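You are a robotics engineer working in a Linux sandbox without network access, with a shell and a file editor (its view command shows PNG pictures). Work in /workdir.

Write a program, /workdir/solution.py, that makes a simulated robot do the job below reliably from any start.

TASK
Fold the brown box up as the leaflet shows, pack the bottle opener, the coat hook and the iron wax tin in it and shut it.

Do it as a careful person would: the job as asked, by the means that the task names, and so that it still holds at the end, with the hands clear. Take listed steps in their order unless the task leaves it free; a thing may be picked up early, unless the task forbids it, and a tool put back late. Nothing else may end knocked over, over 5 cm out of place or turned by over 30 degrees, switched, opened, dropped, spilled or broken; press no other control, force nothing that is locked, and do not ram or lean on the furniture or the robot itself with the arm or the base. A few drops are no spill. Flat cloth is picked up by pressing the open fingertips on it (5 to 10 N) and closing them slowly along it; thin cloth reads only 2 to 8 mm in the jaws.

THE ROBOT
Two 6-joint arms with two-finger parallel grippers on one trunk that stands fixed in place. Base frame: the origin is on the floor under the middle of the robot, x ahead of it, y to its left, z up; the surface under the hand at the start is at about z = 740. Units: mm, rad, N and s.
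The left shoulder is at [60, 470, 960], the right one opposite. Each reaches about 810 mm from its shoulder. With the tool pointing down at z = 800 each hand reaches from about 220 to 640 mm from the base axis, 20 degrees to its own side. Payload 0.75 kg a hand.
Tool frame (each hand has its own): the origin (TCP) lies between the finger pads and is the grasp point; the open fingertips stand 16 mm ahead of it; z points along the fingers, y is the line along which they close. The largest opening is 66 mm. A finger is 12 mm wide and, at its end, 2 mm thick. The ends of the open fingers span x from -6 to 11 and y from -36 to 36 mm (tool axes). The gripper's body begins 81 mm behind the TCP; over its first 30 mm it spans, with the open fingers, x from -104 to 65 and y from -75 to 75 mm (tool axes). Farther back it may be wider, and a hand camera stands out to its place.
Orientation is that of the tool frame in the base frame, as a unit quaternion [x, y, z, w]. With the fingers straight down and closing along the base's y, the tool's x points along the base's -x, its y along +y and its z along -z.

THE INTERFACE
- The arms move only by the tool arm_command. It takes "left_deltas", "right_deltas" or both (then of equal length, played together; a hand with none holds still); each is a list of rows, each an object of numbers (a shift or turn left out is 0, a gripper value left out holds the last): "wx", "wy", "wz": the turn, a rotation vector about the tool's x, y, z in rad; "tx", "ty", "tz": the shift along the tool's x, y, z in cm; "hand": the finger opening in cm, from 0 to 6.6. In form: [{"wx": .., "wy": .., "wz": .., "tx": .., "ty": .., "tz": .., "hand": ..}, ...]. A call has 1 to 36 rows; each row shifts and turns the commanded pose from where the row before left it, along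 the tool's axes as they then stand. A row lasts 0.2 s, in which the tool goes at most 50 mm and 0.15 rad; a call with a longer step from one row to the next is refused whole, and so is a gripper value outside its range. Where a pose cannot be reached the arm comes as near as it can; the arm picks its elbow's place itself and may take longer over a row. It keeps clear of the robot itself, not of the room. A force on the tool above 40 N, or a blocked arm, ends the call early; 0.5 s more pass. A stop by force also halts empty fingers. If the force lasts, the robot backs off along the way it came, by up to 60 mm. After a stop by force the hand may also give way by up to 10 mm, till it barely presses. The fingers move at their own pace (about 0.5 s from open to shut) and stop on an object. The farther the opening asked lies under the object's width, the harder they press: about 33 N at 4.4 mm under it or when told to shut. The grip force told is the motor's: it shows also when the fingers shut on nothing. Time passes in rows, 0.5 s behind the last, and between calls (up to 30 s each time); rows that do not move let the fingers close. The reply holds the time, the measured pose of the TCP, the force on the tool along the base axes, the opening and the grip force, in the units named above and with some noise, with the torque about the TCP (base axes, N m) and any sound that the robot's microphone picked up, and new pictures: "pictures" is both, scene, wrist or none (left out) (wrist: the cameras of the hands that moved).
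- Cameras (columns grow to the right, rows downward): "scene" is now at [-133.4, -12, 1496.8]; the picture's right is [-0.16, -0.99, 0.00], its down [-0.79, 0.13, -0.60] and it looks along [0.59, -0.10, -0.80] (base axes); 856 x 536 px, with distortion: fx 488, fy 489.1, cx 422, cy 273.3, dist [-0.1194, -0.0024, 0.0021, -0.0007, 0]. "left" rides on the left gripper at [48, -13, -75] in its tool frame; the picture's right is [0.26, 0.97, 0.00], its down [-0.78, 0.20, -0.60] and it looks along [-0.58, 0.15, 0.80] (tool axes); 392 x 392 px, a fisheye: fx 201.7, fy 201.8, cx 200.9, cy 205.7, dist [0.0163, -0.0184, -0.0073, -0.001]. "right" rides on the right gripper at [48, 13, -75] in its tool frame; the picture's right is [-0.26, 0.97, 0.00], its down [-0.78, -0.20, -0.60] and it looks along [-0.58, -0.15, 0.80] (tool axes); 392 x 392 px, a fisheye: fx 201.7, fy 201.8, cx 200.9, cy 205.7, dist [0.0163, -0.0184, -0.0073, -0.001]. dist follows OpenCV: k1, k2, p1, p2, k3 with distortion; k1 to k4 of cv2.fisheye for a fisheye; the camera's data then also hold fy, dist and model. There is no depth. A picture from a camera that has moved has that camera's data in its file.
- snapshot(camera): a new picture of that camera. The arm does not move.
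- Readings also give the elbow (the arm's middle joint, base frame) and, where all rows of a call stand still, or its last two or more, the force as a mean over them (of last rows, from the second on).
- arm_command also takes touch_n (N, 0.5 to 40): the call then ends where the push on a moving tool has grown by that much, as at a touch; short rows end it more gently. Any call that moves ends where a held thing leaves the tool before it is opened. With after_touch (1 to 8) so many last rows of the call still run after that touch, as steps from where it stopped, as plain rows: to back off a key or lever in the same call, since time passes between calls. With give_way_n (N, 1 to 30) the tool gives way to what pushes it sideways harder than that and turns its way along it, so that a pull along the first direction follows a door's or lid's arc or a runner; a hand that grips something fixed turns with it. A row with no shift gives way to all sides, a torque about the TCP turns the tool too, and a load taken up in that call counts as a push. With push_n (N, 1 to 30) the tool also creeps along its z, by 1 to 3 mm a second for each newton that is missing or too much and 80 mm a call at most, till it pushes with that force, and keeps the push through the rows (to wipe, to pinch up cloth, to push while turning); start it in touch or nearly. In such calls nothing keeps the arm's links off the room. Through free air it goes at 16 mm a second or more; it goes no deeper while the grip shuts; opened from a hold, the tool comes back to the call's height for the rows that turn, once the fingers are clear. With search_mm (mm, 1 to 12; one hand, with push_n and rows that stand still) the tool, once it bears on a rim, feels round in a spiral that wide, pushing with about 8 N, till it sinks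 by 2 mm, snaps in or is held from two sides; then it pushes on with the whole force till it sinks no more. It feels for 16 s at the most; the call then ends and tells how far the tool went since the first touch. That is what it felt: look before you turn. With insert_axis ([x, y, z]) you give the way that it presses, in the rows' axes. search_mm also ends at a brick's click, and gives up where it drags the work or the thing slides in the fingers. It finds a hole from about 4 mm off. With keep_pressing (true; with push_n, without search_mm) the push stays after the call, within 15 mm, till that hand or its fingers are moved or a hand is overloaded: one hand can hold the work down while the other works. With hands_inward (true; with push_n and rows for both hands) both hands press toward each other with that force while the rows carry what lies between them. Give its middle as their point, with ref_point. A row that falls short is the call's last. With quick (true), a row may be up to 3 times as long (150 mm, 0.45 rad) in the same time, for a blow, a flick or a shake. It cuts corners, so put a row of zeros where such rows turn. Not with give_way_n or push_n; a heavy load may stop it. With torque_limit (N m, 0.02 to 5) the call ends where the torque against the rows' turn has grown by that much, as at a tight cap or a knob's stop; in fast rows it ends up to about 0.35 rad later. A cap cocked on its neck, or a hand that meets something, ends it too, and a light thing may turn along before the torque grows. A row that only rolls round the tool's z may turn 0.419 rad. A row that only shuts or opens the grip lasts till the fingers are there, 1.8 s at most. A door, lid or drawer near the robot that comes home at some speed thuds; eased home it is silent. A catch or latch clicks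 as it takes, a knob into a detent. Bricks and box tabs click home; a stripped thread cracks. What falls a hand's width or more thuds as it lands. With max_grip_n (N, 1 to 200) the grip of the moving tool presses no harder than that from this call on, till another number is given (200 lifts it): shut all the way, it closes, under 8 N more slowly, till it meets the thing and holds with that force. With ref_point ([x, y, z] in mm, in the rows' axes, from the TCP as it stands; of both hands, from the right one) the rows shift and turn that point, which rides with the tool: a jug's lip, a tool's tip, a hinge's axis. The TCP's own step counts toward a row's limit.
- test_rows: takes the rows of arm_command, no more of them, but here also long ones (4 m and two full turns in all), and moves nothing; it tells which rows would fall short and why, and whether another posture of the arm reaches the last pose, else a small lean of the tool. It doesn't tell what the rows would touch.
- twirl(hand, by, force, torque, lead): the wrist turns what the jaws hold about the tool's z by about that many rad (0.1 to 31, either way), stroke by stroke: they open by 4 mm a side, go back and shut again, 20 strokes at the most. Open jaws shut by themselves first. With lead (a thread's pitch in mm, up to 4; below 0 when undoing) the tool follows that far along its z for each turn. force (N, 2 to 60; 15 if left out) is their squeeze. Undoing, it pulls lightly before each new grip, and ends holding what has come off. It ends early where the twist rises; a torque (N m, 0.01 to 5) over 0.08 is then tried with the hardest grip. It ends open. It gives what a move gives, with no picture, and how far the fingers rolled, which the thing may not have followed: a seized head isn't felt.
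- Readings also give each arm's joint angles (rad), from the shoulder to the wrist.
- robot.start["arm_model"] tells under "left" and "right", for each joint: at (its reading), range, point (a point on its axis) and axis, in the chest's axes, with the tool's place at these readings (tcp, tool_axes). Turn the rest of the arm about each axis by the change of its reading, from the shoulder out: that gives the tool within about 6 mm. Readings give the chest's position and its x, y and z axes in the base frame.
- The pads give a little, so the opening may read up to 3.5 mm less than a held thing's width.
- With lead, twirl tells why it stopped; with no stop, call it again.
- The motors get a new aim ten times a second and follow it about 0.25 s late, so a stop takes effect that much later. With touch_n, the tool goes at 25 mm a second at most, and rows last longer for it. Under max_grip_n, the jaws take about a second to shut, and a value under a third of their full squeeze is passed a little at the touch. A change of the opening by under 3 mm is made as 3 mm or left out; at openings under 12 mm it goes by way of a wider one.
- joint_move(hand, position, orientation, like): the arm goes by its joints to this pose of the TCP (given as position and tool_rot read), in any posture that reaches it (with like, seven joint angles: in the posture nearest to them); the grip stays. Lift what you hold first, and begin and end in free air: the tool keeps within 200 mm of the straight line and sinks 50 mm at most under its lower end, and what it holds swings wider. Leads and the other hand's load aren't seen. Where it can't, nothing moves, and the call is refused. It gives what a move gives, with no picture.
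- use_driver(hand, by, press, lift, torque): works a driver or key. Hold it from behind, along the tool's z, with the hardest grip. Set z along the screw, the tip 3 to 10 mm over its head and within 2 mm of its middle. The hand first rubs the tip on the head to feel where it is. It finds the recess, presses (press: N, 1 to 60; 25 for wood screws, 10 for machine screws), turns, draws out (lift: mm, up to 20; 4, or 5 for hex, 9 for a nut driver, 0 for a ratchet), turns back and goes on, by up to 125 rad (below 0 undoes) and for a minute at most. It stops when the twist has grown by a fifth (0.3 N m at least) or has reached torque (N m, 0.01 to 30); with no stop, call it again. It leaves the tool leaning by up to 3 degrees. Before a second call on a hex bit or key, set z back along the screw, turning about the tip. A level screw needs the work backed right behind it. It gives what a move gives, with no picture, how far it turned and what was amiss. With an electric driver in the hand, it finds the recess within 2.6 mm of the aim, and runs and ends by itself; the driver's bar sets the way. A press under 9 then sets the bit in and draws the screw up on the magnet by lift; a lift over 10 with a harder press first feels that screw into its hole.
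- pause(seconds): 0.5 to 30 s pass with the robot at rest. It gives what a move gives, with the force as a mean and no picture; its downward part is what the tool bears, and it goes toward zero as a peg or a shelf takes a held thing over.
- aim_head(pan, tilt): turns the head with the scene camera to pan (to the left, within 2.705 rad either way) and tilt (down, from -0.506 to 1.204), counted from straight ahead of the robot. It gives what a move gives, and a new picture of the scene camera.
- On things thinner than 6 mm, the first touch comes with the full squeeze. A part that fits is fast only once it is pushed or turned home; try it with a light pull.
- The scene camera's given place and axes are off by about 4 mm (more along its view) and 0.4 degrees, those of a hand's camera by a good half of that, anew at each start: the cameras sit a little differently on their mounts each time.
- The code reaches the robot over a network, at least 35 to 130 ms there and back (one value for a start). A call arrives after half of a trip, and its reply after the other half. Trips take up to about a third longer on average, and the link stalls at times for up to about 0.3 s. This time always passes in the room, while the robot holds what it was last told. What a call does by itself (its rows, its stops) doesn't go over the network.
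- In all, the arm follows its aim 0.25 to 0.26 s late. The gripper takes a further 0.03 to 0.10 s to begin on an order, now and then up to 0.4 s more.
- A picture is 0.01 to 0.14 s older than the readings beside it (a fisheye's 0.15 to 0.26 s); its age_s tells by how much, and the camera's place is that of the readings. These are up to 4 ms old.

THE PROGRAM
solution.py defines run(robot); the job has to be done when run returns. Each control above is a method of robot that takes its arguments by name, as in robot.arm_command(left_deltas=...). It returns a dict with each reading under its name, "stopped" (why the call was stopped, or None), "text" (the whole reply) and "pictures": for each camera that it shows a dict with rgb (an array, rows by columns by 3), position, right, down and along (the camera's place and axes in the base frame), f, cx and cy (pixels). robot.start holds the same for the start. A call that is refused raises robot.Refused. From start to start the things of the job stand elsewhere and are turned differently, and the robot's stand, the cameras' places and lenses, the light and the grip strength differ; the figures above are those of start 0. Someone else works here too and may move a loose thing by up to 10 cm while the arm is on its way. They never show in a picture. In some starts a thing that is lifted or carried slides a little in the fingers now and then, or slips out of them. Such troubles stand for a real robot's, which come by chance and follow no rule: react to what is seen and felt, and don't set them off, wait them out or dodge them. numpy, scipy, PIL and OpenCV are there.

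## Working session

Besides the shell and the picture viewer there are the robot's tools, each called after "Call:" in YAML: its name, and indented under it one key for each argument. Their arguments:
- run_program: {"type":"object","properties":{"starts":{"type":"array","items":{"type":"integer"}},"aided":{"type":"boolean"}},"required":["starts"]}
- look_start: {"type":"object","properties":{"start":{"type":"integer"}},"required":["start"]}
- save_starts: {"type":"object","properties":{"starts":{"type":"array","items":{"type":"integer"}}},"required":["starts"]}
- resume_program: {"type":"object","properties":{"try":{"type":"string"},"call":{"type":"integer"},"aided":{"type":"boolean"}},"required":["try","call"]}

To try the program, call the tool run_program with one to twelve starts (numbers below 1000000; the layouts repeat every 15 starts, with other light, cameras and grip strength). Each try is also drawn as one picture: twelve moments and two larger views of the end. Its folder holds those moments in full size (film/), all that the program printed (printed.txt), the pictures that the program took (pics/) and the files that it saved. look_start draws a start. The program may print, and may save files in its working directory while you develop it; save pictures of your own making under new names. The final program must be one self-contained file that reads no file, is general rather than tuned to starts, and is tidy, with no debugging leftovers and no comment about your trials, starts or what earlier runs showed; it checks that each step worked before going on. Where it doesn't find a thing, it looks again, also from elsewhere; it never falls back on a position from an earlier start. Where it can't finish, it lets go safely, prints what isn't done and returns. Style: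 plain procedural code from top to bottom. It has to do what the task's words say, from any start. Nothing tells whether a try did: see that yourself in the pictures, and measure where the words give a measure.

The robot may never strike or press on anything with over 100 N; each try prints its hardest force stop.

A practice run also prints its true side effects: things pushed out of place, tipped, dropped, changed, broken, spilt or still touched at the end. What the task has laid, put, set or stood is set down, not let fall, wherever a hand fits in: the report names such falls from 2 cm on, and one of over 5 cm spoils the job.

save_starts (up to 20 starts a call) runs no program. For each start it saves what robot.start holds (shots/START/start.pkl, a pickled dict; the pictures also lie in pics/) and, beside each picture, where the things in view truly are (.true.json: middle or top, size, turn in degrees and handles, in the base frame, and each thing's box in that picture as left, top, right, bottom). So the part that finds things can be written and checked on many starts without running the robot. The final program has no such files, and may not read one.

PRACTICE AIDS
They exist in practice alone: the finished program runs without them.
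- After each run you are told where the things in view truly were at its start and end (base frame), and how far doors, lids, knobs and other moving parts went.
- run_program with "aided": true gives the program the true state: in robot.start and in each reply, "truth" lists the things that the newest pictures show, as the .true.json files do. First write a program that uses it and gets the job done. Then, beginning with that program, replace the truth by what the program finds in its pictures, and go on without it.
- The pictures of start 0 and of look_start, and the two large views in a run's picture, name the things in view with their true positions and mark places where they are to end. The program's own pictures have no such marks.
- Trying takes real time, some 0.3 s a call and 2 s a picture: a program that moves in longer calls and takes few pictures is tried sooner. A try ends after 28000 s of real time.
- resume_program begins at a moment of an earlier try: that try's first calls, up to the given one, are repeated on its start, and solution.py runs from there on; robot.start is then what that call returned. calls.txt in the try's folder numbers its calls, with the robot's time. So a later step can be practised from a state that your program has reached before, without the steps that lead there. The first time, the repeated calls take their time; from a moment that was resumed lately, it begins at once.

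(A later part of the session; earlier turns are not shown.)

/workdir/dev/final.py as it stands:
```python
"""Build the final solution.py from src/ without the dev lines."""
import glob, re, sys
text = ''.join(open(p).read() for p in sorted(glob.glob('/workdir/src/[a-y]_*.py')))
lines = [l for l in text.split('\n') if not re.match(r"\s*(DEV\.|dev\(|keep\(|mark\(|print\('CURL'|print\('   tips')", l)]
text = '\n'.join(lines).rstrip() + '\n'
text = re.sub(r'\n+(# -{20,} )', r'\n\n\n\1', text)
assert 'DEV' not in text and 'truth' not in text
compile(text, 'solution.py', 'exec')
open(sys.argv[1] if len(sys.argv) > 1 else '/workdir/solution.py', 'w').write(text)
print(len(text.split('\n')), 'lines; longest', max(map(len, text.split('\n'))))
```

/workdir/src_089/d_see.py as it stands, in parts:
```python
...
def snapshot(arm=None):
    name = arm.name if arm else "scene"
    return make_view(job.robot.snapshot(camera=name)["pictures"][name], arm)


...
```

```bash
cd /workdir; sed -n 1131,1460p solution.py
```

```text
# its place (u, v, turn) in the box.
THINGS = {
    "bottle opener": SimpleNamespace(strokes=[([(-51, 0), (14, 0)], 16), (arc(38.5, 0, 15.5, 0, 360), 9)],
                                     grip=(3, 0), width=13, place=(-46, 4, 90)),
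    "coat hook": SimpleNamespace(strokes=[([(51, 21), *arc(-33, 2, 19, 90, 270), (-19, -17), (-19, -22)], 9)],
                                 grip=(-4, 21), width=5, place=(31, 4, -90)),
    "iron wax tin": SimpleNamespace(strokes=[(arc(0, 0, 19, 0, 360), 15)], grip=(0, 0), width=48, place=(3, -18, 90)),
}
BESIDE_BOX, PACKING_PLACE, SPARE_PLACE = (170, 780, -460, 120), (345, 40), (345, 110)
CARRYING_HEIGHT = 100     # clears the walls even while a leaning hand turns and so tips the thing
# Where the right hand looks from (x, y, turn) when the head's picture (None) does not show a thing.
LOOKOUTS = [None, (330, -190, 180), (480, -230, 0), (330, -330, 150), (400, -120, -70)]


def thing_shape(name, turn, step, size, wider=0):
    shape = np.zeros((2 * size + 1, 2 * size + 1), np.uint8)
    for points, width in THINGS[name].strokes:
        cells = np.array(points, float) @ about_z(turn)[:2, :2].T / step + size
        cv2.polylines(shape, [np.round(16 * cells[:, ::-1]).astype(np.int32, order="C")], False, 255,
                      int((width + wider) / step), cv2.LINE_AA, 4)
    return shape.astype(np.float32) / 255


def map_things(view, area, step, on_card):
    """From above: how much each place differs in colour from the table or the card, from 0 to 1, and the places."""
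    clear = view.clear & (on_card or silhouette(view) == 0)
    (tone, places), (bright, _), (clear, _) = (from_above(view, image, step, TABLE + 9, area) for image in (view.tone, view.bright, clear))
    clear = clear > 0.9
    if on_card:
        tone = cv2.GaussianBlur(tone * (bright + 10) / np.maximum(bright + 6 - np.percentile(bright[clear], 1), 6), (0, 0), 0.8)
        likeness = (0.72 - tone / np.median(tone[clear])) / 0.25
    else:
        tone += 0.07 * np.clip(2 - 2 * bright / np.percentile(bright[clear], 70), 0, 1)
        likeness = (tone - np.percentile(tone[clear], 30) - 0.035) / 0.05
        # What is far wider than any of the things is something else, such as the leaflet.
        other = cv2.morphologyEx((likeness > 0.5).astype(np.uint8), cv2.MORPH_CLOSE, np.ones((15, 15)))
        clear &= cv2.dilate(cv2.erode(other, np.ones((51, 51))), np.ones((65, 65))) == 0
    if view.arm:
        likeness = cv2.dilate(likeness, np.ones((3, 3)))
    return np.where(clear, np.clip(likeness, 0, 1), 0.3).astype(np.float32), places


def find_things(view, names, area, on_card=False):
    """Lay the things' shapes on the picture, the best fitting first: for each, how well it fits and its pose."""
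    step, size = 1.5, 48
    likeness, places = map_things(view, area, step, on_card)
    likeness = cv2.copyMakeBorder(likeness, size, size, size, size, cv2.BORDER_REPLICATE)

    def match(name, turn):
        shape = thing_shape(name, turn, step, size)
        margin = thing_shape(name, turn, step, size, 24) - thing_shape(name, turn, step, size, 8)
        score = cv2.matchTemplate(likeness, shape / shape.sum() - margin / margin.sum(), cv2.TM_CCORR)
        return score.max(), name, turn, np.unravel_index(score.argmax(), score.shape)

    found = {}
    while len(found) < len(names):
        _, name, turn, _ = max(match(name, turn) for name in names if name not in found for turn in range(0, 360, 8))
        score, name, turn, (row, column) = max(match(name, near) for near in np.arange(turn - 6, turn + 7, 1.5))
        found[name] = score, vec(*places[row, column][:2], turn)
        likeness[row:row + 2 * size + 1, column:column + 2 * size + 1] *= 1 - thing_shape(name, turn, step, size, 10)
    return found


def off_box(place):
    """How far a place lies outside the box's walls."""
    return np.max(np.abs(about_z(box.pose[2])[:2, :2].T @ (place[:2] - box.pose[:2])) - (HALF_LENGTH, HALF_WIDTH))


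def on_thing(name, pose, height=3):
    """The place at which a thing with this pose is gripped."""
    return vec(*pose[:2], TABLE + height + CARD * (off_box(pose) < 0)) + about_z(pose[2]) @ vec(*THINGS[name].grip, 0)


def pose_in_box(name):
    u, v, turn = THINGS[name].place
    return vec(*on_box(u, v, 0)[:2], box.pose[2] + turn)


def can_grip(at, axes):
    """Whether the right hand reaches this place and the air above it, with its body off the robot's stand."""
    body = at + np.array([(-115, 0, -111), (70, 0, -86), (0, 75, -92), (0, -75, -92)]) @ axes.T
    return (np.all((body[:, 0] > 185) | (body[:, 2] > 860)) and
            all(joints_for(right, at + vec(3, 3, height) - axes @ fingertip(0, 0), axes) is not None for height in (0, CARRYING_HEIGHT)))


def grip_turns(name, pose):
    """The turns of the hand at which it can take the thing, the least first."""
    turns = range(0, 360, 45) if name == "iron wax tin" else (pose[2], pose[2] + 180)
    return sorted(turns, key=lambda turn: abs((turn + 225) % 360 - 180))


def any_grip(name, pose):
    """The hand's axes for taking a thing where it lies, leaning toward the shoulder as little as will do."""
    at = on_thing(name, pose)
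    back = (shoulder(right) - at)[:2] / np.linalg.norm((shoulder(right) - at)[:2])
    for lean in range(0, 50, 3):
        for turn in grip_turns(name, pose):
            if can_grip(at, leaning(turn, *(lean * back))):
                return leaning(turn, *(lean * back))
    raise Trouble(f"the {name} lies out of reach")


def way_into_box(name, pose):
    """The hand's axes and place for taking the thing, and for setting it down in the box, or None."""
    goal = pose_in_box(name)
    for lean in range(0, 22, 3):
        for end in (box_axes(-90, 0, -lean), box_axes(90, 0, -lean)):
            for begin_turn in range(0, 360, 30) if name == "iron wax tin" else [pose[2]]:
                way = on_thing(name, pose), about_z(begin_turn - goal[2]) @ end, on_thing(name, goal), end
                if can_grip(*way[:2]) and can_grip(*way[2:]):
                    return way
    return None


def way_nearer(name, pose, others):
    """The same for setting it down on a free spot of the table that is easy to reach."""
    axes = any_grip(name, pose)
    spots = [vec(x, y, pose[2]) for x in range(330, 550, 30) for y in range(-310, -170, 30)]
    spots = [spot for spot in spots if can_grip(on_thing(name, spot), axes) and way_into_box(name, spot)]
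    if not spots:
        raise Trouble(f"there is no spot to which the {name} can be moved")
    spot = max(spots, key=lambda spot: min([150] + [np.linalg.norm(spot[:2] - other[:2]) for other in others])
               - np.linalg.norm(spot[:2] - (400, -240)) / 20)
    return on_thing(name, pose), axes, on_thing(name, spot), axes


def look_inside(name, axes):
    """How well the hand's camera makes the thing out in the box, and its pose there."""
    view = look_from(right, on_thing(name, pose_in_box(name), 83), axes)
    return find_things(view, [name] + [other for other in THINGS if other not in job.unpacked], around(box.pose, 85), True)[name]


def in_place(name, pose):
    """Whether a thing lies at its place in the box, or elsewhere in it and too near a wall to be taken again."""
    miss = (pose - pose_in_box(name) + 180) % 360 - 180
    at_place = np.linalg.norm(miss[:2]) < 12 and (abs(miss[2]) < 15 or name == "iron wax tin")
    return off_box(pose) < 0 and (at_place or -22 < off_box(on_thing(name, pose)) < -5)


def seek(name, attempt):
    """Find a thing on the table, from the head or else from the hand, and make sure of it from right above.
    Gives its pose and those of the other things."""
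    first = attempt // 2
    for lookout in LOOKOUTS[first:] + LOOKOUTS[:first]:
        if lookout:
            view = look_from(right, vec(*lookout[:2], TABLE + 200), leaning(lookout[2]))
        else:
            park(right)
            view = snapshot()
        found = find_things(view, job.unpacked, BESIDE_BOX)
        (score, pose), others = found.pop(name), [other for fits, other in found.values() if fits > 0.55]
        if not lookout:
            from_head = score, pose
        for _ in range(3):
            if score < 0.52:
                break
            way, before = way_into_box(name, pose), pose
            view = look_from(right, on_thing(name, pose, 80), way[1] if way else any_grip(name, pose))
            score, pose = find_things(view, job.unpacked, around(pose, 150))[name]
            if score > 0.65 and np.linalg.norm(pose[:2] - before[:2]) < 25:
                return pose, others
    # It may lie in the box by now. If not, the head's picture alone has to do.
    for score, pose in (look_inside(name, any_grip(name, pose_in_box(name))), from_head):
        if score > 0.65:
            return pose, others
    # Close by a wall it could not be told from the box, so the box makes way for the next look.
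    park(right)
    place_box(*SPARE_PLACE)
    raise Trouble(f"the {name} is not to be seen")


def carry_thing(name, begin, begin_axes, end, end_axes):
    """Take a thing and set it down, or take it back if something is in the way there. Gives whether it got there."""
    width = THINGS[name].width
    gap = min(width + 24, OPEN)

    def holds():
        return max(width - 5, CARD) < read_gap(right) < width + 5

    def take_to(at, axes):
        move(right, dict(at=vec(*read_tip(right, 0)[:2], at[2] + CARRYING_HEIGHT), push=press(0)), pace=30)
        if holds():
            swing(right, at + vec(0, 0, CARRYING_HEIGHT), axes)
        if holds():
            move(right, dict(at=at + vec(0, 0, 50)), pace=25)
            move(right, dict(at=at + vec(0, 0, 8)), pace=10)
            if read_tip(right, 0)[2] < at[2] + 20:
                move(right, dict(at=at, push=press(3)), pace=3)
        return holds() and read_tip(right, 0)[2] < at[2] + 12

    begin = begin + vec(0, 0, tip_drop(begin_axes) + gap / 2 * abs(begin_axes[2, 1]))
    end = end + vec(0, 0, tip_drop(end_axes) + gap / 2 * abs(end_axes[2, 1]))
    swing(right, begin + vec(0, 0, 70), begin_axes, gap)
    move(right, dict(at=begin + vec(0, 0, 26)), pace=20)
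    learn_trim(right)
    move(right, dict(at=begin), pace=7)
    if read_tip(right, 0)[2] < begin[2] + 6:
        move(right, dict(gap=0.0), pace=OPEN, max_grip_n=30)
        wait(1)
        job.carrying = holds()
    done = holds() and take_to(end, end_axes)
    if holds() and not done:
        take_to(begin, begin_axes)
    job.carrying = False
    move(right, dict(gap=min(read_gap(right) + 14, OPEN)), pace=OPEN)
    wait(0.5)
    if read_tip(right, 0)[2] < TABLE + 75:
        rise(right, 75)
    return done


def pack(name):
    """Put a thing into the box, and see that it lies in its place there."""
    pose, regrips = None, 0
    for attempt in range(8):
        park(right)
        locate(folds=["back"])
        if pose is None:
            pose, others = seek(name, attempt)
            if in_place(name, pose):
                return
        crowded = off_box(pose) > 0 and max(np.abs(on_thing(name, pose)[:2] - PACKING_PLACE) - (HALF_LENGTH, HALF_WIDTH)) < 48
        place_box(*(SPARE_PLACE if crowded else PACKING_PLACE), slack=18)
        park(left)
        way = None if crowded else way_into_box(name, pose)
        set_down, pose = carry_thing(name, *(way or way_nearer(name, pose, others))), None
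        if way:
            score, found = look_inside(name, way[3])
            if score > 0.66 and regrips < 2 and not in_place(name, found):
                pose, regrips = found, regrips + 1
            elif set_down or score > 0.66:
                return
    raise Trouble(f"the {name} is not packed")


def pack_things():
    """Pack the things one by one. Then look over the table, and see to whatever still seems to lie there."""
    for checking in (False, True):
        if checking:
            park(right)
            view = locate()[0]
            job.unpacked = [name for name in THINGS if find_things(view, [name], BESIDE_BOX)[name][0] > 0.6]
        while job.unpacked:
            pack(job.unpacked[0])
            job.unpacked.pop(0)


# ---------------------------------------------------------------- the job

STEPS = [("finding the blank", find_blank),
         ("gauging the left hand", lambda: survey(left)),
         ("gauging the right hand", lambda: survey(right)),
         ("folding the sides", fold_sides),
         ("folding the ears", fold_ears),
         ("raising the front wall", raise_front),
         ("locking the front wall", lock_front),
         ("folding the wings", fold_wings),
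         ("tilting the lid", tilt_lid),
         ("raising the rear wall and the flap", raise_lid),
         ("packing the things", pack_things),
         ("shutting the lid", shut_lid)]


def try_step(what, step):
    """Do a step, beginning it anew whenever something goes wrong; gives whether it worked."""
    for attempt in range(6):
        try:
            if attempt:
                withdraw()
            step()
            return True
        except (Trouble, job.robot.Refused) as trouble:
            print(f"Trouble in {what}: {trouble}")
    return False


def run(robot):
    job.robot, job.reply = robot, robot.start
    job.clicks, job.carrying, job.unpacked = 0, False, list(THINGS)
    for owner, spread in ((head, HEAD_SPREAD), (left, ERROR_SPREAD), (right, ERROR_SPREAD)):
        owner.error, owner.cast, owner.gain = np.zeros(len(spread)), 0.0, 1.0
    box.pose, box.folds = np.zeros(3), np.zeros(len(PANELS))
    for number, (what, step) in enumerate(STEPS):
        if not try_step(what, step):
            with suppress(robot.Refused):
                withdraw()
            print("Not done:", ", ".join(what for what, _ in STEPS[number:]))
            return
    print("The box is folded, packed and shut.")
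```

```bash
cd /workdir; ls pics | head -50
```

```text
a.png
all0.png
all12.png
all4.png
all8.png
all_rect.png
b.png
c.png
casts.png
closes.png
m.png
m_046.png
mosaic.png
seen.png
tones.png
```

```bash
cd /workdir; grep -n "DEV\|dev(\|keep(\|mark(\|print(" src/*.py
```

```text
src/d_see.py:217:        dev("seen", count, f"{table:.3f} {card:.2f}", box.pose, *(f"{name}:{fold_of(name):.1f}" for name in folds))
src/d_see.py:218:        keep("seen", (views, box.pose, box.folds))
src/e_prep.py:58:    dev("cast", f"{arm.cast:.3f} {arm.gain:.2f} head {head.cast:.3f} {head.gain:.2f}")
src/e_prep.py:69:    dev("touch", f"{tip_height(*touch):.1f}")
src/e_prep.py:71:    dev("survey", f"{tip_height(*touch):.1f}", arm.error, box.pose, count)
src/e_prep.py:72:    keep("survey_" + arm.name, (views, touch))
src/f_fold.py:24:    print('CURL', name, f'inset {inset:.0f} stage {stage} fold {fold:.0f} lean {lean}')
src/f_fold.py:29:    DEV.quiet, DEV.all = False, True
src/f_fold.py:40:            print('   tips', read_tip(left, pin)[2] - TABLE, read_tip(left, -pin)[2] - TABLE, f'{angle:.1f}/{torques[-1] - min(torques[-3:]):.2f}')
src/f_fold.py:59:        dev("held")
src/f_fold.py:61:        DEV.quiet, DEV.all = True, False
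src/f_fold.py:114:    dev("ear", read_gap(left))
src/f_fold.py:166:    dev("held")
src/f_fold.py:196:    DEV.quiet, DEV.all = False, True
src/f_fold.py:201:    DEV.quiet, DEV.all = True, False
src/f_fold.py:218:    DEV.quiet, DEV.all = False, True
src/f_fold.py:220:    DEV.quiet, DEV.all = True, False
src/f_fold.py:232:            DEV.quiet, DEV.all = False, True
src/f_fold.py:236:            DEV.quiet, DEV.all = True, False
src/g_shut.py:20:    DEV.quiet, DEV.all = False, True
src/g_shut.py:26:        dev("held")
src/g_shut.py:31:    DEV.quiet, DEV.all = True, False
src/g_shut.py:64:    DEV.quiet = False
src/h_pack.py:57:    DEV.like0 = likeness.copy()
src/h_pack.py:140:    keep("packed", view)
src/h_pack.py:162:        dev("found", *(f"{n[:4]} {s:.2f} {p}" for n, (s, p) in found.items()))
src/h_pack.py:172:            dev("close", f"{score:.2f}", pose)
src/h_pack.py:173:            keep("close", view)
src/h_pack.py:203:            dev("set", read_gap(right), read_tip(right, 0) - at)
src/h_pack.py:216:        dev("gripped", read_gap(right))
src/h_pack.py:245:            dev("inside", f"{score:.2f}", found, pose_in_box(name))
src/h_pack.py:259:            dev("left over", *(f"{n[:4]} {find_things(view, [n], BESIDE_BOX)[n][0]:.2f}" for n in THINGS))
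src/i_run.py:28:            print(f"Trouble in {what}: {trouble}")
src/i_run.py:29:            dev("where", [f'{f.name}:{f.lineno}' for f in traceback.extract_tb(trouble.__traceback__)][1:])
src/i_run.py:43:            print("Not done:", ", ".join(what for what, _ in STEPS[number:]))
src/i_run.py:45:    print("The box is folded, packed and shut.")
```

```bash
cd /workdir; python3 - <<'E'
import re
p='src/d_see.py'; s=open(p).read()
s=s.replace('name = arm.name if arm else "scene"','name = (arm or head).name')
open(p,'w').write(s)
E
python3 dev/final.py; python3 -m pyflakes solution.py 2>&1 | head; rm -rf src_094; cp -r src src_094; cp solution.py dev/final_094.py
```

```text
1420 lines; longest 148
python3.13: No module named pyflakes
```

Call:
run_program:
  starts: [45,46,47,48,49,50,51,52,53,54,55,56]
  aided: false

```text
start 45: the program ran to its end; ended at 1308 s after 720 calls; force stops 0; side effects: none; picture: runs/094_start45/film.png
truly, at the start (base frame, mm): brown box middle [433.0, 10.0, 741.0], turned -1.0 degrees; bottle opener middle [263.0, -197.0, 748.0], turned 95.0 degrees; brown box inside top [433.0, 11.0, 743.0], turned -1.0 degrees; coat hook middle [492.0, -203.0, 749.0], turned 150.0 degrees; iron wax tin middle [345.0, -226.0, 749.0], turned 75.0 degrees; brown box left side middle [317.0, 11.0, 741.0], turned to 0.0 degrees (shut 90.0, open 0.0); brown box left back ear middle [318.0, 111.0, 741.0], turned to 0.0 degrees (shut 90.0, open 0.0); brown box left front ear middle [316.0, -92.0, 741.0], turned to -0.0 degrees (shut 90.0, open 0.0); brown box back wall middle [434.0, 111.0, 741.0], turned to -0.0 degrees (shut 90.0, open 0.0); brown box front wall middle [432.0, -92.0, 741.0], turned to -0.0 degrees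 (shut 90.0, open 0.0); brown box wall top middle [431.0, -120.0, 741.0], turned to -0.0 degrees (shut 90.0, open 0.0); brown box inner wall middle [431.0, -147.0, 741.0], turned to -0.0 degrees (shut 90.0, open 0.0); brown box left lid wing middle [329.0, 211.0, 741.0], turned to 0.0 degrees (shut 90.0, open 0.0); brown box right side middle [549.0, 8.0, 741.0], turned to 0.0 degrees (shut 90.0, open 0.0); brown box lid middle [435.0, 207.0, 741.0], turned to 0.0 degrees (shut 90.0, open 0.0); brown box right back ear middle [550.0, 109.0, 741.0], turned to 0.0 degrees (shut 90.0, open 0.0)
truly, at the end (base frame, mm): brown box middle [340.0, 38.0, 741.0], turned 0.0 degrees; bottle opener middle [293.0, 42.0, 751.0], turned 91.0 degrees; brown box inside top [340.0, 39.0, 743.0], turned 0.0 degrees; coat hook middle [365.0, 43.0, 752.0], turned -90.0 degrees; iron wax tin middle [339.0, 19.0, 752.0], turned 166.0 degrees; brown box back wall middle [340.0, 115.0, 766.0], turned to 87.7 degrees (shut 90.0, open 0.0); brown box left back ear middle [276.0, 111.0, 766.0], turned to 89.4 degrees (shut 90.0, open 0.0); brown box right back ear middle [405.0, 111.0, 766.0], turned to 90.2 degrees (shut 90.0, open 0.0); brown box lid middle [340.0, 45.0, 788.0], turned to 94.5 degrees (shut 90.0, open 0.0); scrap tray middle [377.0, -730.0, 752.0], turned -90.0 degrees; brown box wall top middle [340.0, -36.0, 791.0], turned to 80.4 degrees (shut 90.0, open 0.0); brown box left lid wing middle [253.0, 43.0, 769.0], turned to 89.7 degrees (shut 90.0, open 0.0); brown box front wall middle [340.0, -39.0, 766.0], turned to 89.5 degrees (shut 90.0, open 0.0); brown box right lid wing middle [427.0, 42.0, 769.0], turned to 91.0 degrees (shut 90.0, open 0.0); brown box inner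 wall middle [340.0, -32.0, 768.0], turned to 98.7 degrees (shut 90.0, open 0.0); brown box left side middle [249.0, 38.0, 766.0], turned to 89.6 degrees (shut 90.0, open 0.0)
truly, parts that move: brown box left side turns from 90 (shut) to 0 (open) degrees: 0 at the start, 0 to 145 on the way, 89.6 at the end; brown box left back ear turns from 90 (shut) to 0 (open) degrees: 0 at the start, -24.5 to 157.8 on the way, 89.4 at the end; brown box left front ear turns from 90 (shut) to 0 (open) degrees: -0 at the start, -24.6 to 148.1 on the way, 89.6 at the end; brown box back wall turns from 90 (shut) to 0 (open) degrees: -0 at the start, -0.9 to 90.6 on the way, 87.7 at the end; brown box front wall turns from 90 (shut) to 0 (open) degrees: -0 at the start, -1.3 to 90.7 on the way, 89.5 at the end; brown box wall top turns from 90 (shut) to 0 (open) degrees: -0 at the start, -0.2 to 98.4 on the way, 80.4 at the end; brown box inner wall turns from 90 (shut) to 0 (open) degrees: -0 at the start, -1.2 to 108.9 on the way, 98.7 at the end; brown box left lid wing turns from 90 (shut) to 0 (open) degrees: 0 at the start, 0 to 153.5 on the way, 89.7 at the end
The box is folded, packed and shut.

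start 46: the program ran to its end; ended at 1290 s after 730 calls; force stops 0; side effects: none; picture: runs/094_start46/film.png
truly, at the start (base frame, mm): brown box middle [424.0, 103.0, 741.0], turned 31.0 degrees; bottle opener middle [426.0, -145.0, 748.0], turned -125.0 degrees; brown box inside top [423.0, 105.0, 743.0], turned 31.0 degrees; coat hook middle [578.0, -239.0, 749.0], turned -35.0 degrees; iron wax tin middle [379.0, -281.0, 749.0], turned 72.0 degrees; brown box left side middle [324.0, 44.0, 741.0], turned to 0.0 degrees (shut 90.0, open 0.0); brown box left back ear middle [273.0, 130.0, 741.0], turned to 0.0 degrees (shut 90.0, open 0.0); brown box back wall middle [372.0, 190.0, 741.0], turned to -0.0 degrees (shut 90.0, open 0.0); brown box left front ear middle [377.0, -44.0, 741.0], turned to -0.0 degrees (shut 90.0, open 0.0); brown box front wall middle [476.0, 16.0, 741.0], turned to -0.0 degrees (shut 90.0, open 0.0); brown box inner wall middle [504.0, -31.0, 741.0], turned to -0.0 degrees (shut 90.0, open 0.0); brown box left lid wing middle [230.0, 221.0, 741.0], turned to 0.0 degrees (shut 90.0, open 0.0); brown box lid middle [323.0, 273.0, 741.0], turned to -0.0 degrees (shut 90.0, open 0.0); brown box wall top middle [490.0, -8.0, 741.0], turned to -0.0 degrees (shut 90.0, open 0.0); brown box right side middle [524.0, 163.0, 741.0], turned to 0.0 degrees (shut 90.0, open 0.0); brown box right back ear middle [472.0, 249.0, 741.0], turned to 0.0 degrees (shut 90.0, open 0.0)
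truly, at the end (base frame, mm): brown box middle [343.0, 33.0, 741.0], turned 0.0 degrees; bottle opener middle [296.0, 36.0, 751.0], turned 90.0 degrees; brown box inside top [343.0, 35.0, 743.0], turned 0.0 degrees; iron wax tin middle [345.0, 14.0, 752.0], turned 163.0 degrees; brown box back wall middle [343.0, 111.0, 766.0], turned to 87.7 degrees (shut 90.0, open 0.0); brown box left back ear middle [279.0, 106.0, 766.0], turned to 90.3 degrees (shut 90.0, open 0.0); brown box right back ear middle [407.0, 106.0, 766.0], turned to 90.3 degrees (shut 90.0, open 0.0); scrap tray middle [477.0, -680.0, 752.0], turned -90.0 degrees; brown box lid middle [343.0, 40.0, 788.0], turned to 94.6 degrees (shut 90.0, open 0.0); brown box wall top middle [344.0, -40.0, 791.0], turned to 81.1 degrees (shut 90.0, open 0.0); brown box front wall middle [344.0, -44.0, 766.0], turned to 89.5 degrees (shut 90.0, open 0.0); brown box left lid wing middle [257.0, 38.0, 769.0], turned to 90.5 degrees (shut 90.0, open 0.0); brown box right lid wing middle [431.0, 38.0, 769.0], turned to 88.9 degrees (shut 90.0, open 0.0); brown box inner wall middle [344.0, -36.0, 767.0], turned to 97.9 degrees (shut 90.0, open 0.0); brown box left side middle [252.0, 33.0, 766.0], turned to 89.7 degrees (shut 90.0, open 0.0); brown box right side middle [435.0, 33.0, 766.0], turned to 89.7 degrees (shut 90.0, open 0.0)
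truly, parts that move: brown box left side turns from 90 (shut) to 0 (open) degrees: 0 at the start, 0 to 147.4 on the way, 89.7 at the end; brown box left back ear turns from 90 (shut) to 0 (open) degrees: 0 at the start, -27 to 157.1 on the way, 90.3 at the end; brown box back wall turns from 90 (shut) to 0 (open) degrees: -0 at the start, -1 to 90.6 on the way, 87.7 at the end; brown box left front ear turns from 90 (shut) to 0 (open) degrees: -0 at the start, -26.6 to 147.3 on the way, 89.6 at the end; brown box front wall turns from 90 (shut) to 0 (open) degrees: -0 at the start, -3.7 to 90.6 on the way, 89.5 at the end; brown box inner wall turns from 90 (shut) to 0 (open) degrees: -0 at the start, -0.9 to 106.3 on the way, 97.9 at the end; brown box left lid wing turns from 90 (shut) to 0 (open) degrees: 0 at the start, 0 to 156.1 on the way, 90.5 at the end; brown box lid turns from 90 (shut) to 0 (open) degrees: -0 at the start, -0.7 to 94.6 on the way, 94.6 at the end
The box is folded, packed and shut.

start 47: the program ran to its end; ended at 1273 s after 710 calls; force stops 0; side effects: none; picture: runs/094_start47/film.png
truly, at the start (base frame, mm): brown box middle [448.0, 73.0, 741.0], turned -21.0 degrees; bottle opener middle [345.0, -273.0, 748.0], turned -87.0 degrees; brown box inside top [448.0, 75.0, 743.0], turned -21.0 degrees; coat hook middle [529.0, -336.0, 749.0], turned 5.0 degrees; iron wax tin middle [459.0, -231.0, 749.0], turned 28.0 degrees; brown box left side middle [339.0, 114.0, 741.0], turned to 0.0 degrees (shut 90.0, open 0.0); brown box left front ear middle [303.0, 18.0, 741.0], turned to -0.0 degrees (shut 90.0, open 0.0); brown box front wall middle [412.0, -22.0, 741.0], turned to -0.0 degrees (shut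 90.0, open 0.0); brown box left back ear middle [375.0, 208.0, 741.0], turned to 0.0 degrees (shut 90.0, open 0.0); brown box wall top middle [402.0, -48.0, 741.0], turned to -0.0 degrees (shut 90.0, open 0.0); brown box inner wall middle [392.0, -73.0, 741.0], turned to 0.0 degrees (shut 90.0, open 0.0); brown box back wall middle [483.0, 168.0, 741.0], turned to -0.0 degrees (shut 90.0, open 0.0); brown box right side middle [556.0, 32.0, 741.0], turned to 0.0 degrees (shut 90.0, open 0.0); brown box right front ear middle [520.0, -64.0, 741.0], turned to -0.0 degrees (shut 90.0, open 0.0); brown box left lid wing middle [420.0, 298.0, 741.0], turned to 0.0 degrees (shut 90.0, open 0.0); brown box lid middle [517.0, 258.0, 741.0], turned to 0.0 degrees (shut 90.0, open 0.0)
truly, at the end (base frame, mm): brown box middle [342.0, 37.0, 741.0], turned 0.0 degrees; bottle opener middle [293.0, 41.0, 751.0], turned 90.0 degrees; brown box inside top [342.0, 38.0, 743.0], turned 0.0 degrees; coat hook middle [370.0, 41.0, 752.0], turned -90.0 degrees; iron wax tin middle [342.0, 19.0, 752.0], turned 119.0 degrees; brown box back wall middle [342.0, 114.0, 766.0], turned to 87.8 degrees (shut 90.0, open 0.0); brown box left back ear middle [278.0, 109.0, 766.0], turned to 91.5 degrees (shut 90.0, open 0.0); brown box right back ear middle [406.0, 109.0, 766.0], turned to 91.4 degrees (shut 90.0, open 0.0); brown box lid middle [342.0, 43.0, 787.0], turned to 94.6 degrees (shut 90.0, open 0.0); brown box wall top middle [342.0, -37.0, 791.0], turned to 82.4 degrees (shut 90.0, open 0.0); brown box front wall middle [342.0, -40.0, 766.0], turned to 89.5 degrees (shut 90.0, open 0.0); brown box left lid wing middle [255.0, 42.0, 769.0], turned to 90.4 degrees (shut 90.0,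 open 0.0); brown box inner wall middle [342.0, -33.0, 767.0], turned to 96.9 degrees (shut 90.0, open 0.0); brown box left front ear middle [279.0, -37.0, 766.0], turned to 89.6 degrees (shut 90.0, open 0.0); brown box right lid wing middle [429.0, 41.0, 769.0], turned to 89.3 degrees (shut 90.0, open 0.0); brown box left side middle [250.0, 37.0, 766.0], turned to 89.7 degrees (shut 90.0, open 0.0)
truly, parts that move: brown box left side turns from 90 (shut) to 0 (open) degrees: 0 at the start, 0 to 146.7 on the way, 89.7 at the end; brown box left front ear turns from 90 (shut) to 0 (open) degrees: -0 at the start, -24.7 to 147.8 on the way, 89.6 at the end; brown box front wall turns from 90 (shut) to 0 (open) degrees: -0 at the start, -0.9 to 90.6 on the way, 89.5 at the end; brown box left back ear turns from 90 (shut) to 0 (open) degrees: 0 at the start, -25.1 to 157.7 on the way, 91.5 at the end; brown box wall top turns from 90 (shut) to 0 (open) degrees: -0 at the start, -0.2 to 98.1 on the way, 82.4 at the end; brown box inner wall turns from 90 (shut) to 0 (open) degrees: 0 at the start, -0.8 to 110.3 on the way, 96.9 at the end; brown box back wall turns from 90 (shut) to 0 (open) degrees: -0 at the start, -0.7 to 90.7 on the way, 87.8 at the end; brown box right side turns from 90 (shut) to 0 (open) degrees: 0 at the start, 0 to 144.7 on the way, 89.7 at the end
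The box is folded, packed and shut.

start 48: the program ran to its end; ended at 1465 s after 788 calls; force stops 0; side effects: none; picture: runs/094_start48/film.png
truly, at the start (base frame, mm): brown box middle [419.0, 82.0, 741.0], turned -3.0 degrees; bottle opener middle [387.0, -159.0, 748.0], turned -87.0 degrees; brown box inside top [419.0, 84.0, 743.0], turned -3.0 degrees; coat hook middle [484.0, -299.0, 749.0], turned -64.0 degrees; iron wax tin middle [283.0, -265.0, 749.0], turned 41.0 degrees; brown box left side middle [303.0, 87.0, 741.0], turned to 0.0 degrees (shut 90.0, open 0.0); brown box left back ear middle [308.0, 188.0, 741.0], turned to 0.0 degrees (shut 90.0, open 0.0); brown box back wall middle [424.0, 183.0, 741.0], turned to -0.0 degrees (shut 90.0, open 0.0); brown box left front ear middle [299.0, -15.0, 741.0], turned to -0.0 degrees (shut 90.0, open 0.0); brown box front wall middle [415.0, -19.0, 741.0], turned to -0.0 degrees (shut 90.0, open 0.0); brown box wall top middle [414.0, -47.0, 741.0], turned to -0.0 degrees (shut 90.0, open 0.0); brown box left lid wing middle [323.0, 287.0, 741.0], turned to 0.0 degrees (shut 90.0, open 0.0); brown box inner wall middle [413.0, -74.0, 741.0], turned to -0.0 degrees (shut 90.0, open 0.0); brown box lid middle [428.0, 279.0, 741.0], turned to 0.0 degrees (shut 90.0, open 0.0); brown box right side middle [535.0, 77.0, 741.0], turned to 0.0 degrees (shut 90.0, open 0.0); brown box right back ear middle [540.0, 178.0, 741.0], turned to 0.0 degrees (shut 90.0, open 0.0)
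truly, at the end (base frame, mm): brown box middle [342.0, 35.0, 741.0], turned -1.0 degrees; brown box inside top [342.0, 37.0, 743.0], turned -1.0 degrees; iron wax tin middle [340.0, 17.0, 752.0], turned 101.0 degrees; brown box back wall middle [343.0, 113.0, 766.0], turned to 87.6 degrees (shut 90.0, open 0.0); brown box left back ear middle [279.0, 109.0, 766.0], turned to 90.0 degrees (shut 90.0, open 0.0); brown box right back ear middle [407.0, 107.0, 766.0], turned to 90.1 degrees (shut 90.0, open 0.0); scrap tray middle [427.0, -680.0, 752.0], turned -90.0 degrees; brown box lid middle [342.0, 42.0, 788.0], turned to 94.5 degrees (shut 90.0, open 0.0); brown box wall top middle [341.0, -38.0, 791.0], turned to 80.7 degrees (shut 90.0, open 0.0); brown box left lid wing middle [255.0, 41.0, 769.0], turned to 89.7 degrees (shut 90.0, open 0.0); brown box front wall middle [341.0, -42.0, 766.0], turned to 89.5 degrees (shut 90.0, open 0.0); brown box left side middle [250.0, 37.0, 766.0], turned to 89.7 degrees (shut 90.0, open 0.0); brown box inner wall middle [341.0, -35.0, 767.0], turned to 98.4 degrees (shut 90.0, open 0.0); brown box right lid wing middle [429.0, 39.0, 769.0], turned to 90.9 degrees (shut 90.0, open 0.0); brown box lid flap middle [341.0, -30.0, 765.0], turned to 85.3 degrees (shut 90.0, open 0.0); brown box right side middle [433.0, 34.0, 766.0], turned to 89.7 degrees (shut 90.0, open 0.0)
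truly, parts that move: brown box left side turns from 90 (shut) to 0 (open) degrees: 0 at the start, 0 to 147 on the way, 89.7 at the end; brown box left back ear turns from 90 (shut) to 0 (open) degrees: 0 at the start, -28.8 to 157.2 on the way, 90 at the end; brown box back wall turns from 90 (shut) to 0 (open) degrees: -0 at the start, -0.9 to 90.6 on the way, 87.6 at the end; brown box left front ear turns from 90 (shut) to 0 (open) degrees: -0 at the start, -28.9 to 148 on the way, 89.6 at the end; brown box front wall turns from 90 (shut) to 0 (open) degrees: -0 at the start, -1.4 to 90.5 on the way, 89.5 at the end; brown box wall top turns from 90 (shut) to 0 (open) degrees: -0 at the start, -0.2 to 98.1 on the way, 80.7 at the end; brown box left lid wing turns from 90 (shut) to 0 (open) degrees: 0 at the start, 0 to 154.6 on the way, 89.7 at the end; brown box inner wall turns from 90 (shut) to 0 (open) degrees: -0 at the start, -1.1 to 109.3 on the way, 98.4 at the end
The box is folded, packed and shut.

start 49: the program ran to its end; ended at 1618 s after 891 calls; force stops 0; side effects: none; picture: runs/094_start49/film.png
truly, at the start (base frame, mm): brown box middle [441.0, 74.0, 741.0], turned 15.0 degrees; bottle opener middle [479.0, -175.0, 748.0], turned 7.0 degrees; brown box inside top [441.0, 76.0, 743.0], turned 15.0 degrees; coat hook middle [613.0, -243.0, 749.0], turned 113.0 degrees; iron wax tin middle [413.0, -295.0, 749.0], turned 102.0 degrees; brown box inner wall middle [482.0, -77.0, 741.0], turned to -0.0 degrees (shut 90.0, open 0.0); brown box left front ear middle [356.0, -55.0, 741.0], turned to -0.0 degrees (shut 90.0, open 0.0); brown box wall top middle [475.0, -51.0, 741.0], turned to -0.0 degrees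 (shut 90.0, open 0.0); brown box front wall middle [467.0, -24.0, 741.0], turned to -0.0 degrees (shut 90.0, open 0.0); brown box left side middle [329.0, 44.0, 741.0], turned to 0.0 degrees (shut 90.0, open 0.0); brown box left back ear middle [303.0, 142.0, 741.0], turned to 0.0 degrees (shut 90.0, open 0.0); brown box right front ear middle [580.0, 5.0, 741.0], turned to -0.0 degrees (shut 90.0, open 0.0); brown box back wall middle [415.0, 172.0, 741.0], turned to -0.0 degrees (shut 90.0, open 0.0); brown box left lid wing middle [288.0, 241.0, 741.0], turned to 0.0 degrees (shut 90.0, open 0.0); brown box lid middle [391.0, 265.0, 741.0], turned to 0.0 degrees (shut 90.0, open 0.0); brown box right side middle [554.0, 104.0, 741.0], turned to 0.0 degrees (shut 90.0, open 0.0)
truly, at the end (base frame, mm): brown box middle [344.0, 41.0, 741.0], turned 0.0 degrees; bottle opener middle [296.0, 44.0, 751.0], turned 89.0 degrees; brown box inside top [344.0, 43.0, 743.0], turned 0.0 degrees; coat hook middle [371.0, 42.0, 752.0], turned -89.0 degrees; iron wax tin middle [346.0, 23.0, 752.0], turned -167.0 degrees; brown box back wall middle [344.0, 119.0, 766.0], turned to 87.7 degrees (shut 90.0, open 0.0); brown box left back ear middle [279.0, 114.0, 766.0], turned to 90.5 degrees (shut 90.0, open 0.0); brown box right back ear middle [408.0, 114.0, 766.0], turned to 90.5 degrees (shut 90.0, open 0.0); brown box lid middle [344.0, 48.0, 788.0], turned to 94.3 degrees (shut 90.0, open 0.0); brown box wall top middle [344.0, -32.0, 791.0], turned to 82.0 degrees (shut 90.0, open 0.0); brown box left lid wing middle [257.0, 45.0, 769.0], turned to 89.7 degrees (shut 90.0, open 0.0); brown box front wall middle [344.0, -36.0, 766.0], turned to 89.5 degrees (shut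 90.0, open 0.0); brown box left side middle [252.0, 41.0, 766.0], turned to 89.7 degrees (shut 90.0, open 0.0); brown box right lid wing middle [430.0, 46.0, 769.0], turned to 91.1 degrees (shut 90.0, open 0.0); brown box inner wall middle [344.0, -29.0, 767.0], turned to 97.1 degrees (shut 90.0, open 0.0); scrap tray middle [477.0, -730.0, 752.0], turned -90.0 degrees
truly, parts that move: brown box inner wall turns from 90 (shut) to 0 (open) degrees: -0 at the start, -1.4 to 107.8 on the way, 97.1 at the end; brown box left front ear turns from 90 (shut) to 0 (open) degrees: -0 at the start, -27.9 to 147.4 on the way, 89.6 at the end; brown box wall top turns from 90 (shut) to 0 (open) degrees: -0 at the start, -0.2 to 98.3 on the way, 82 at the end; brown box front wall turns from 90 (shut) to 0 (open) degrees: -0 at the start, -3.1 to 90.6 on the way, 89.5 at the end; brown box left side turns from 90 (shut) to 0 (open) degrees: 0 at the start, 0 to 146.6 on the way, 89.7 at the end; brown box left back ear turns from 90 (shut) to 0 (open) degrees: 0 at the start, -27.9 to 158.5 on the way, 90.5 at the end; brown box right front ear turns from 90 (shut) to 0 (open) degrees: -0 at the start, -27.9 to 147.9 on the way, 89.6 at the end; brown box back wall turns from 90 (shut) to 0 (open) degrees: -0 at the start, -1 to 90.6 on the way, 87.7 at the end
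The box is folded, packed and shut.

start 50: the program ran to its end; ended at 1362 s after 745 calls; force stops 0; side effects: none; picture: runs/094_start50/film.png
truly, at the start (base frame, mm): brown box middle [367.0, 11.0, 741.0], turned -18.0 degrees; bottle opener middle [563.0, -195.0, 748.0], turned -20.0 degrees; brown box inside top [367.0, 13.0, 743.0], turned -18.0 degrees; coat hook middle [404.0, -214.0, 749.0], turned 166.0 degrees; iron wax tin middle [265.0, -255.0, 749.0], turned 66.0 degrees; brown box left side middle [256.0, 48.0, 741.0], turned to 0.0 degrees (shut 90.0, open 0.0); brown box left back ear middle [288.0, 143.0, 741.0], turned to 0.0 degrees (shut 90.0, open 0.0); brown box inner wall middle [317.0, -137.0, 741.0], turned to -0.0 degrees (shut 90.0, open 0.0); brown box left front ear middle [224.0, -49.0, 741.0], turned to -0.0 degrees (shut 90.0, open 0.0); brown box back wall middle [399.0, 107.0, 741.0], turned to -0.0 degrees (shut 90.0, open 0.0); brown box wall top middle [326.0, -111.0, 741.0], turned to -0.0 degrees (shut 90.0, open 0.0); brown box front wall middle [334.0, -85.0, 741.0], turned to -0.0 degrees (shut 90.0, open 0.0); brown box right front ear middle [444.0, -123.0, 741.0], turned to -0.0 degrees (shut 90.0, open 0.0); brown box left lid wing middle [330.0, 235.0, 741.0], turned to 0.0 degrees (shut 90.0, open 0.0); brown box right side middle [477.0, -26.0, 741.0], turned to 0.0 degrees (shut 90.0, open 0.0); brown box lid middle [429.0, 198.0, 741.0], turned to 0.0 degrees (shut 90.0, open 0.0)
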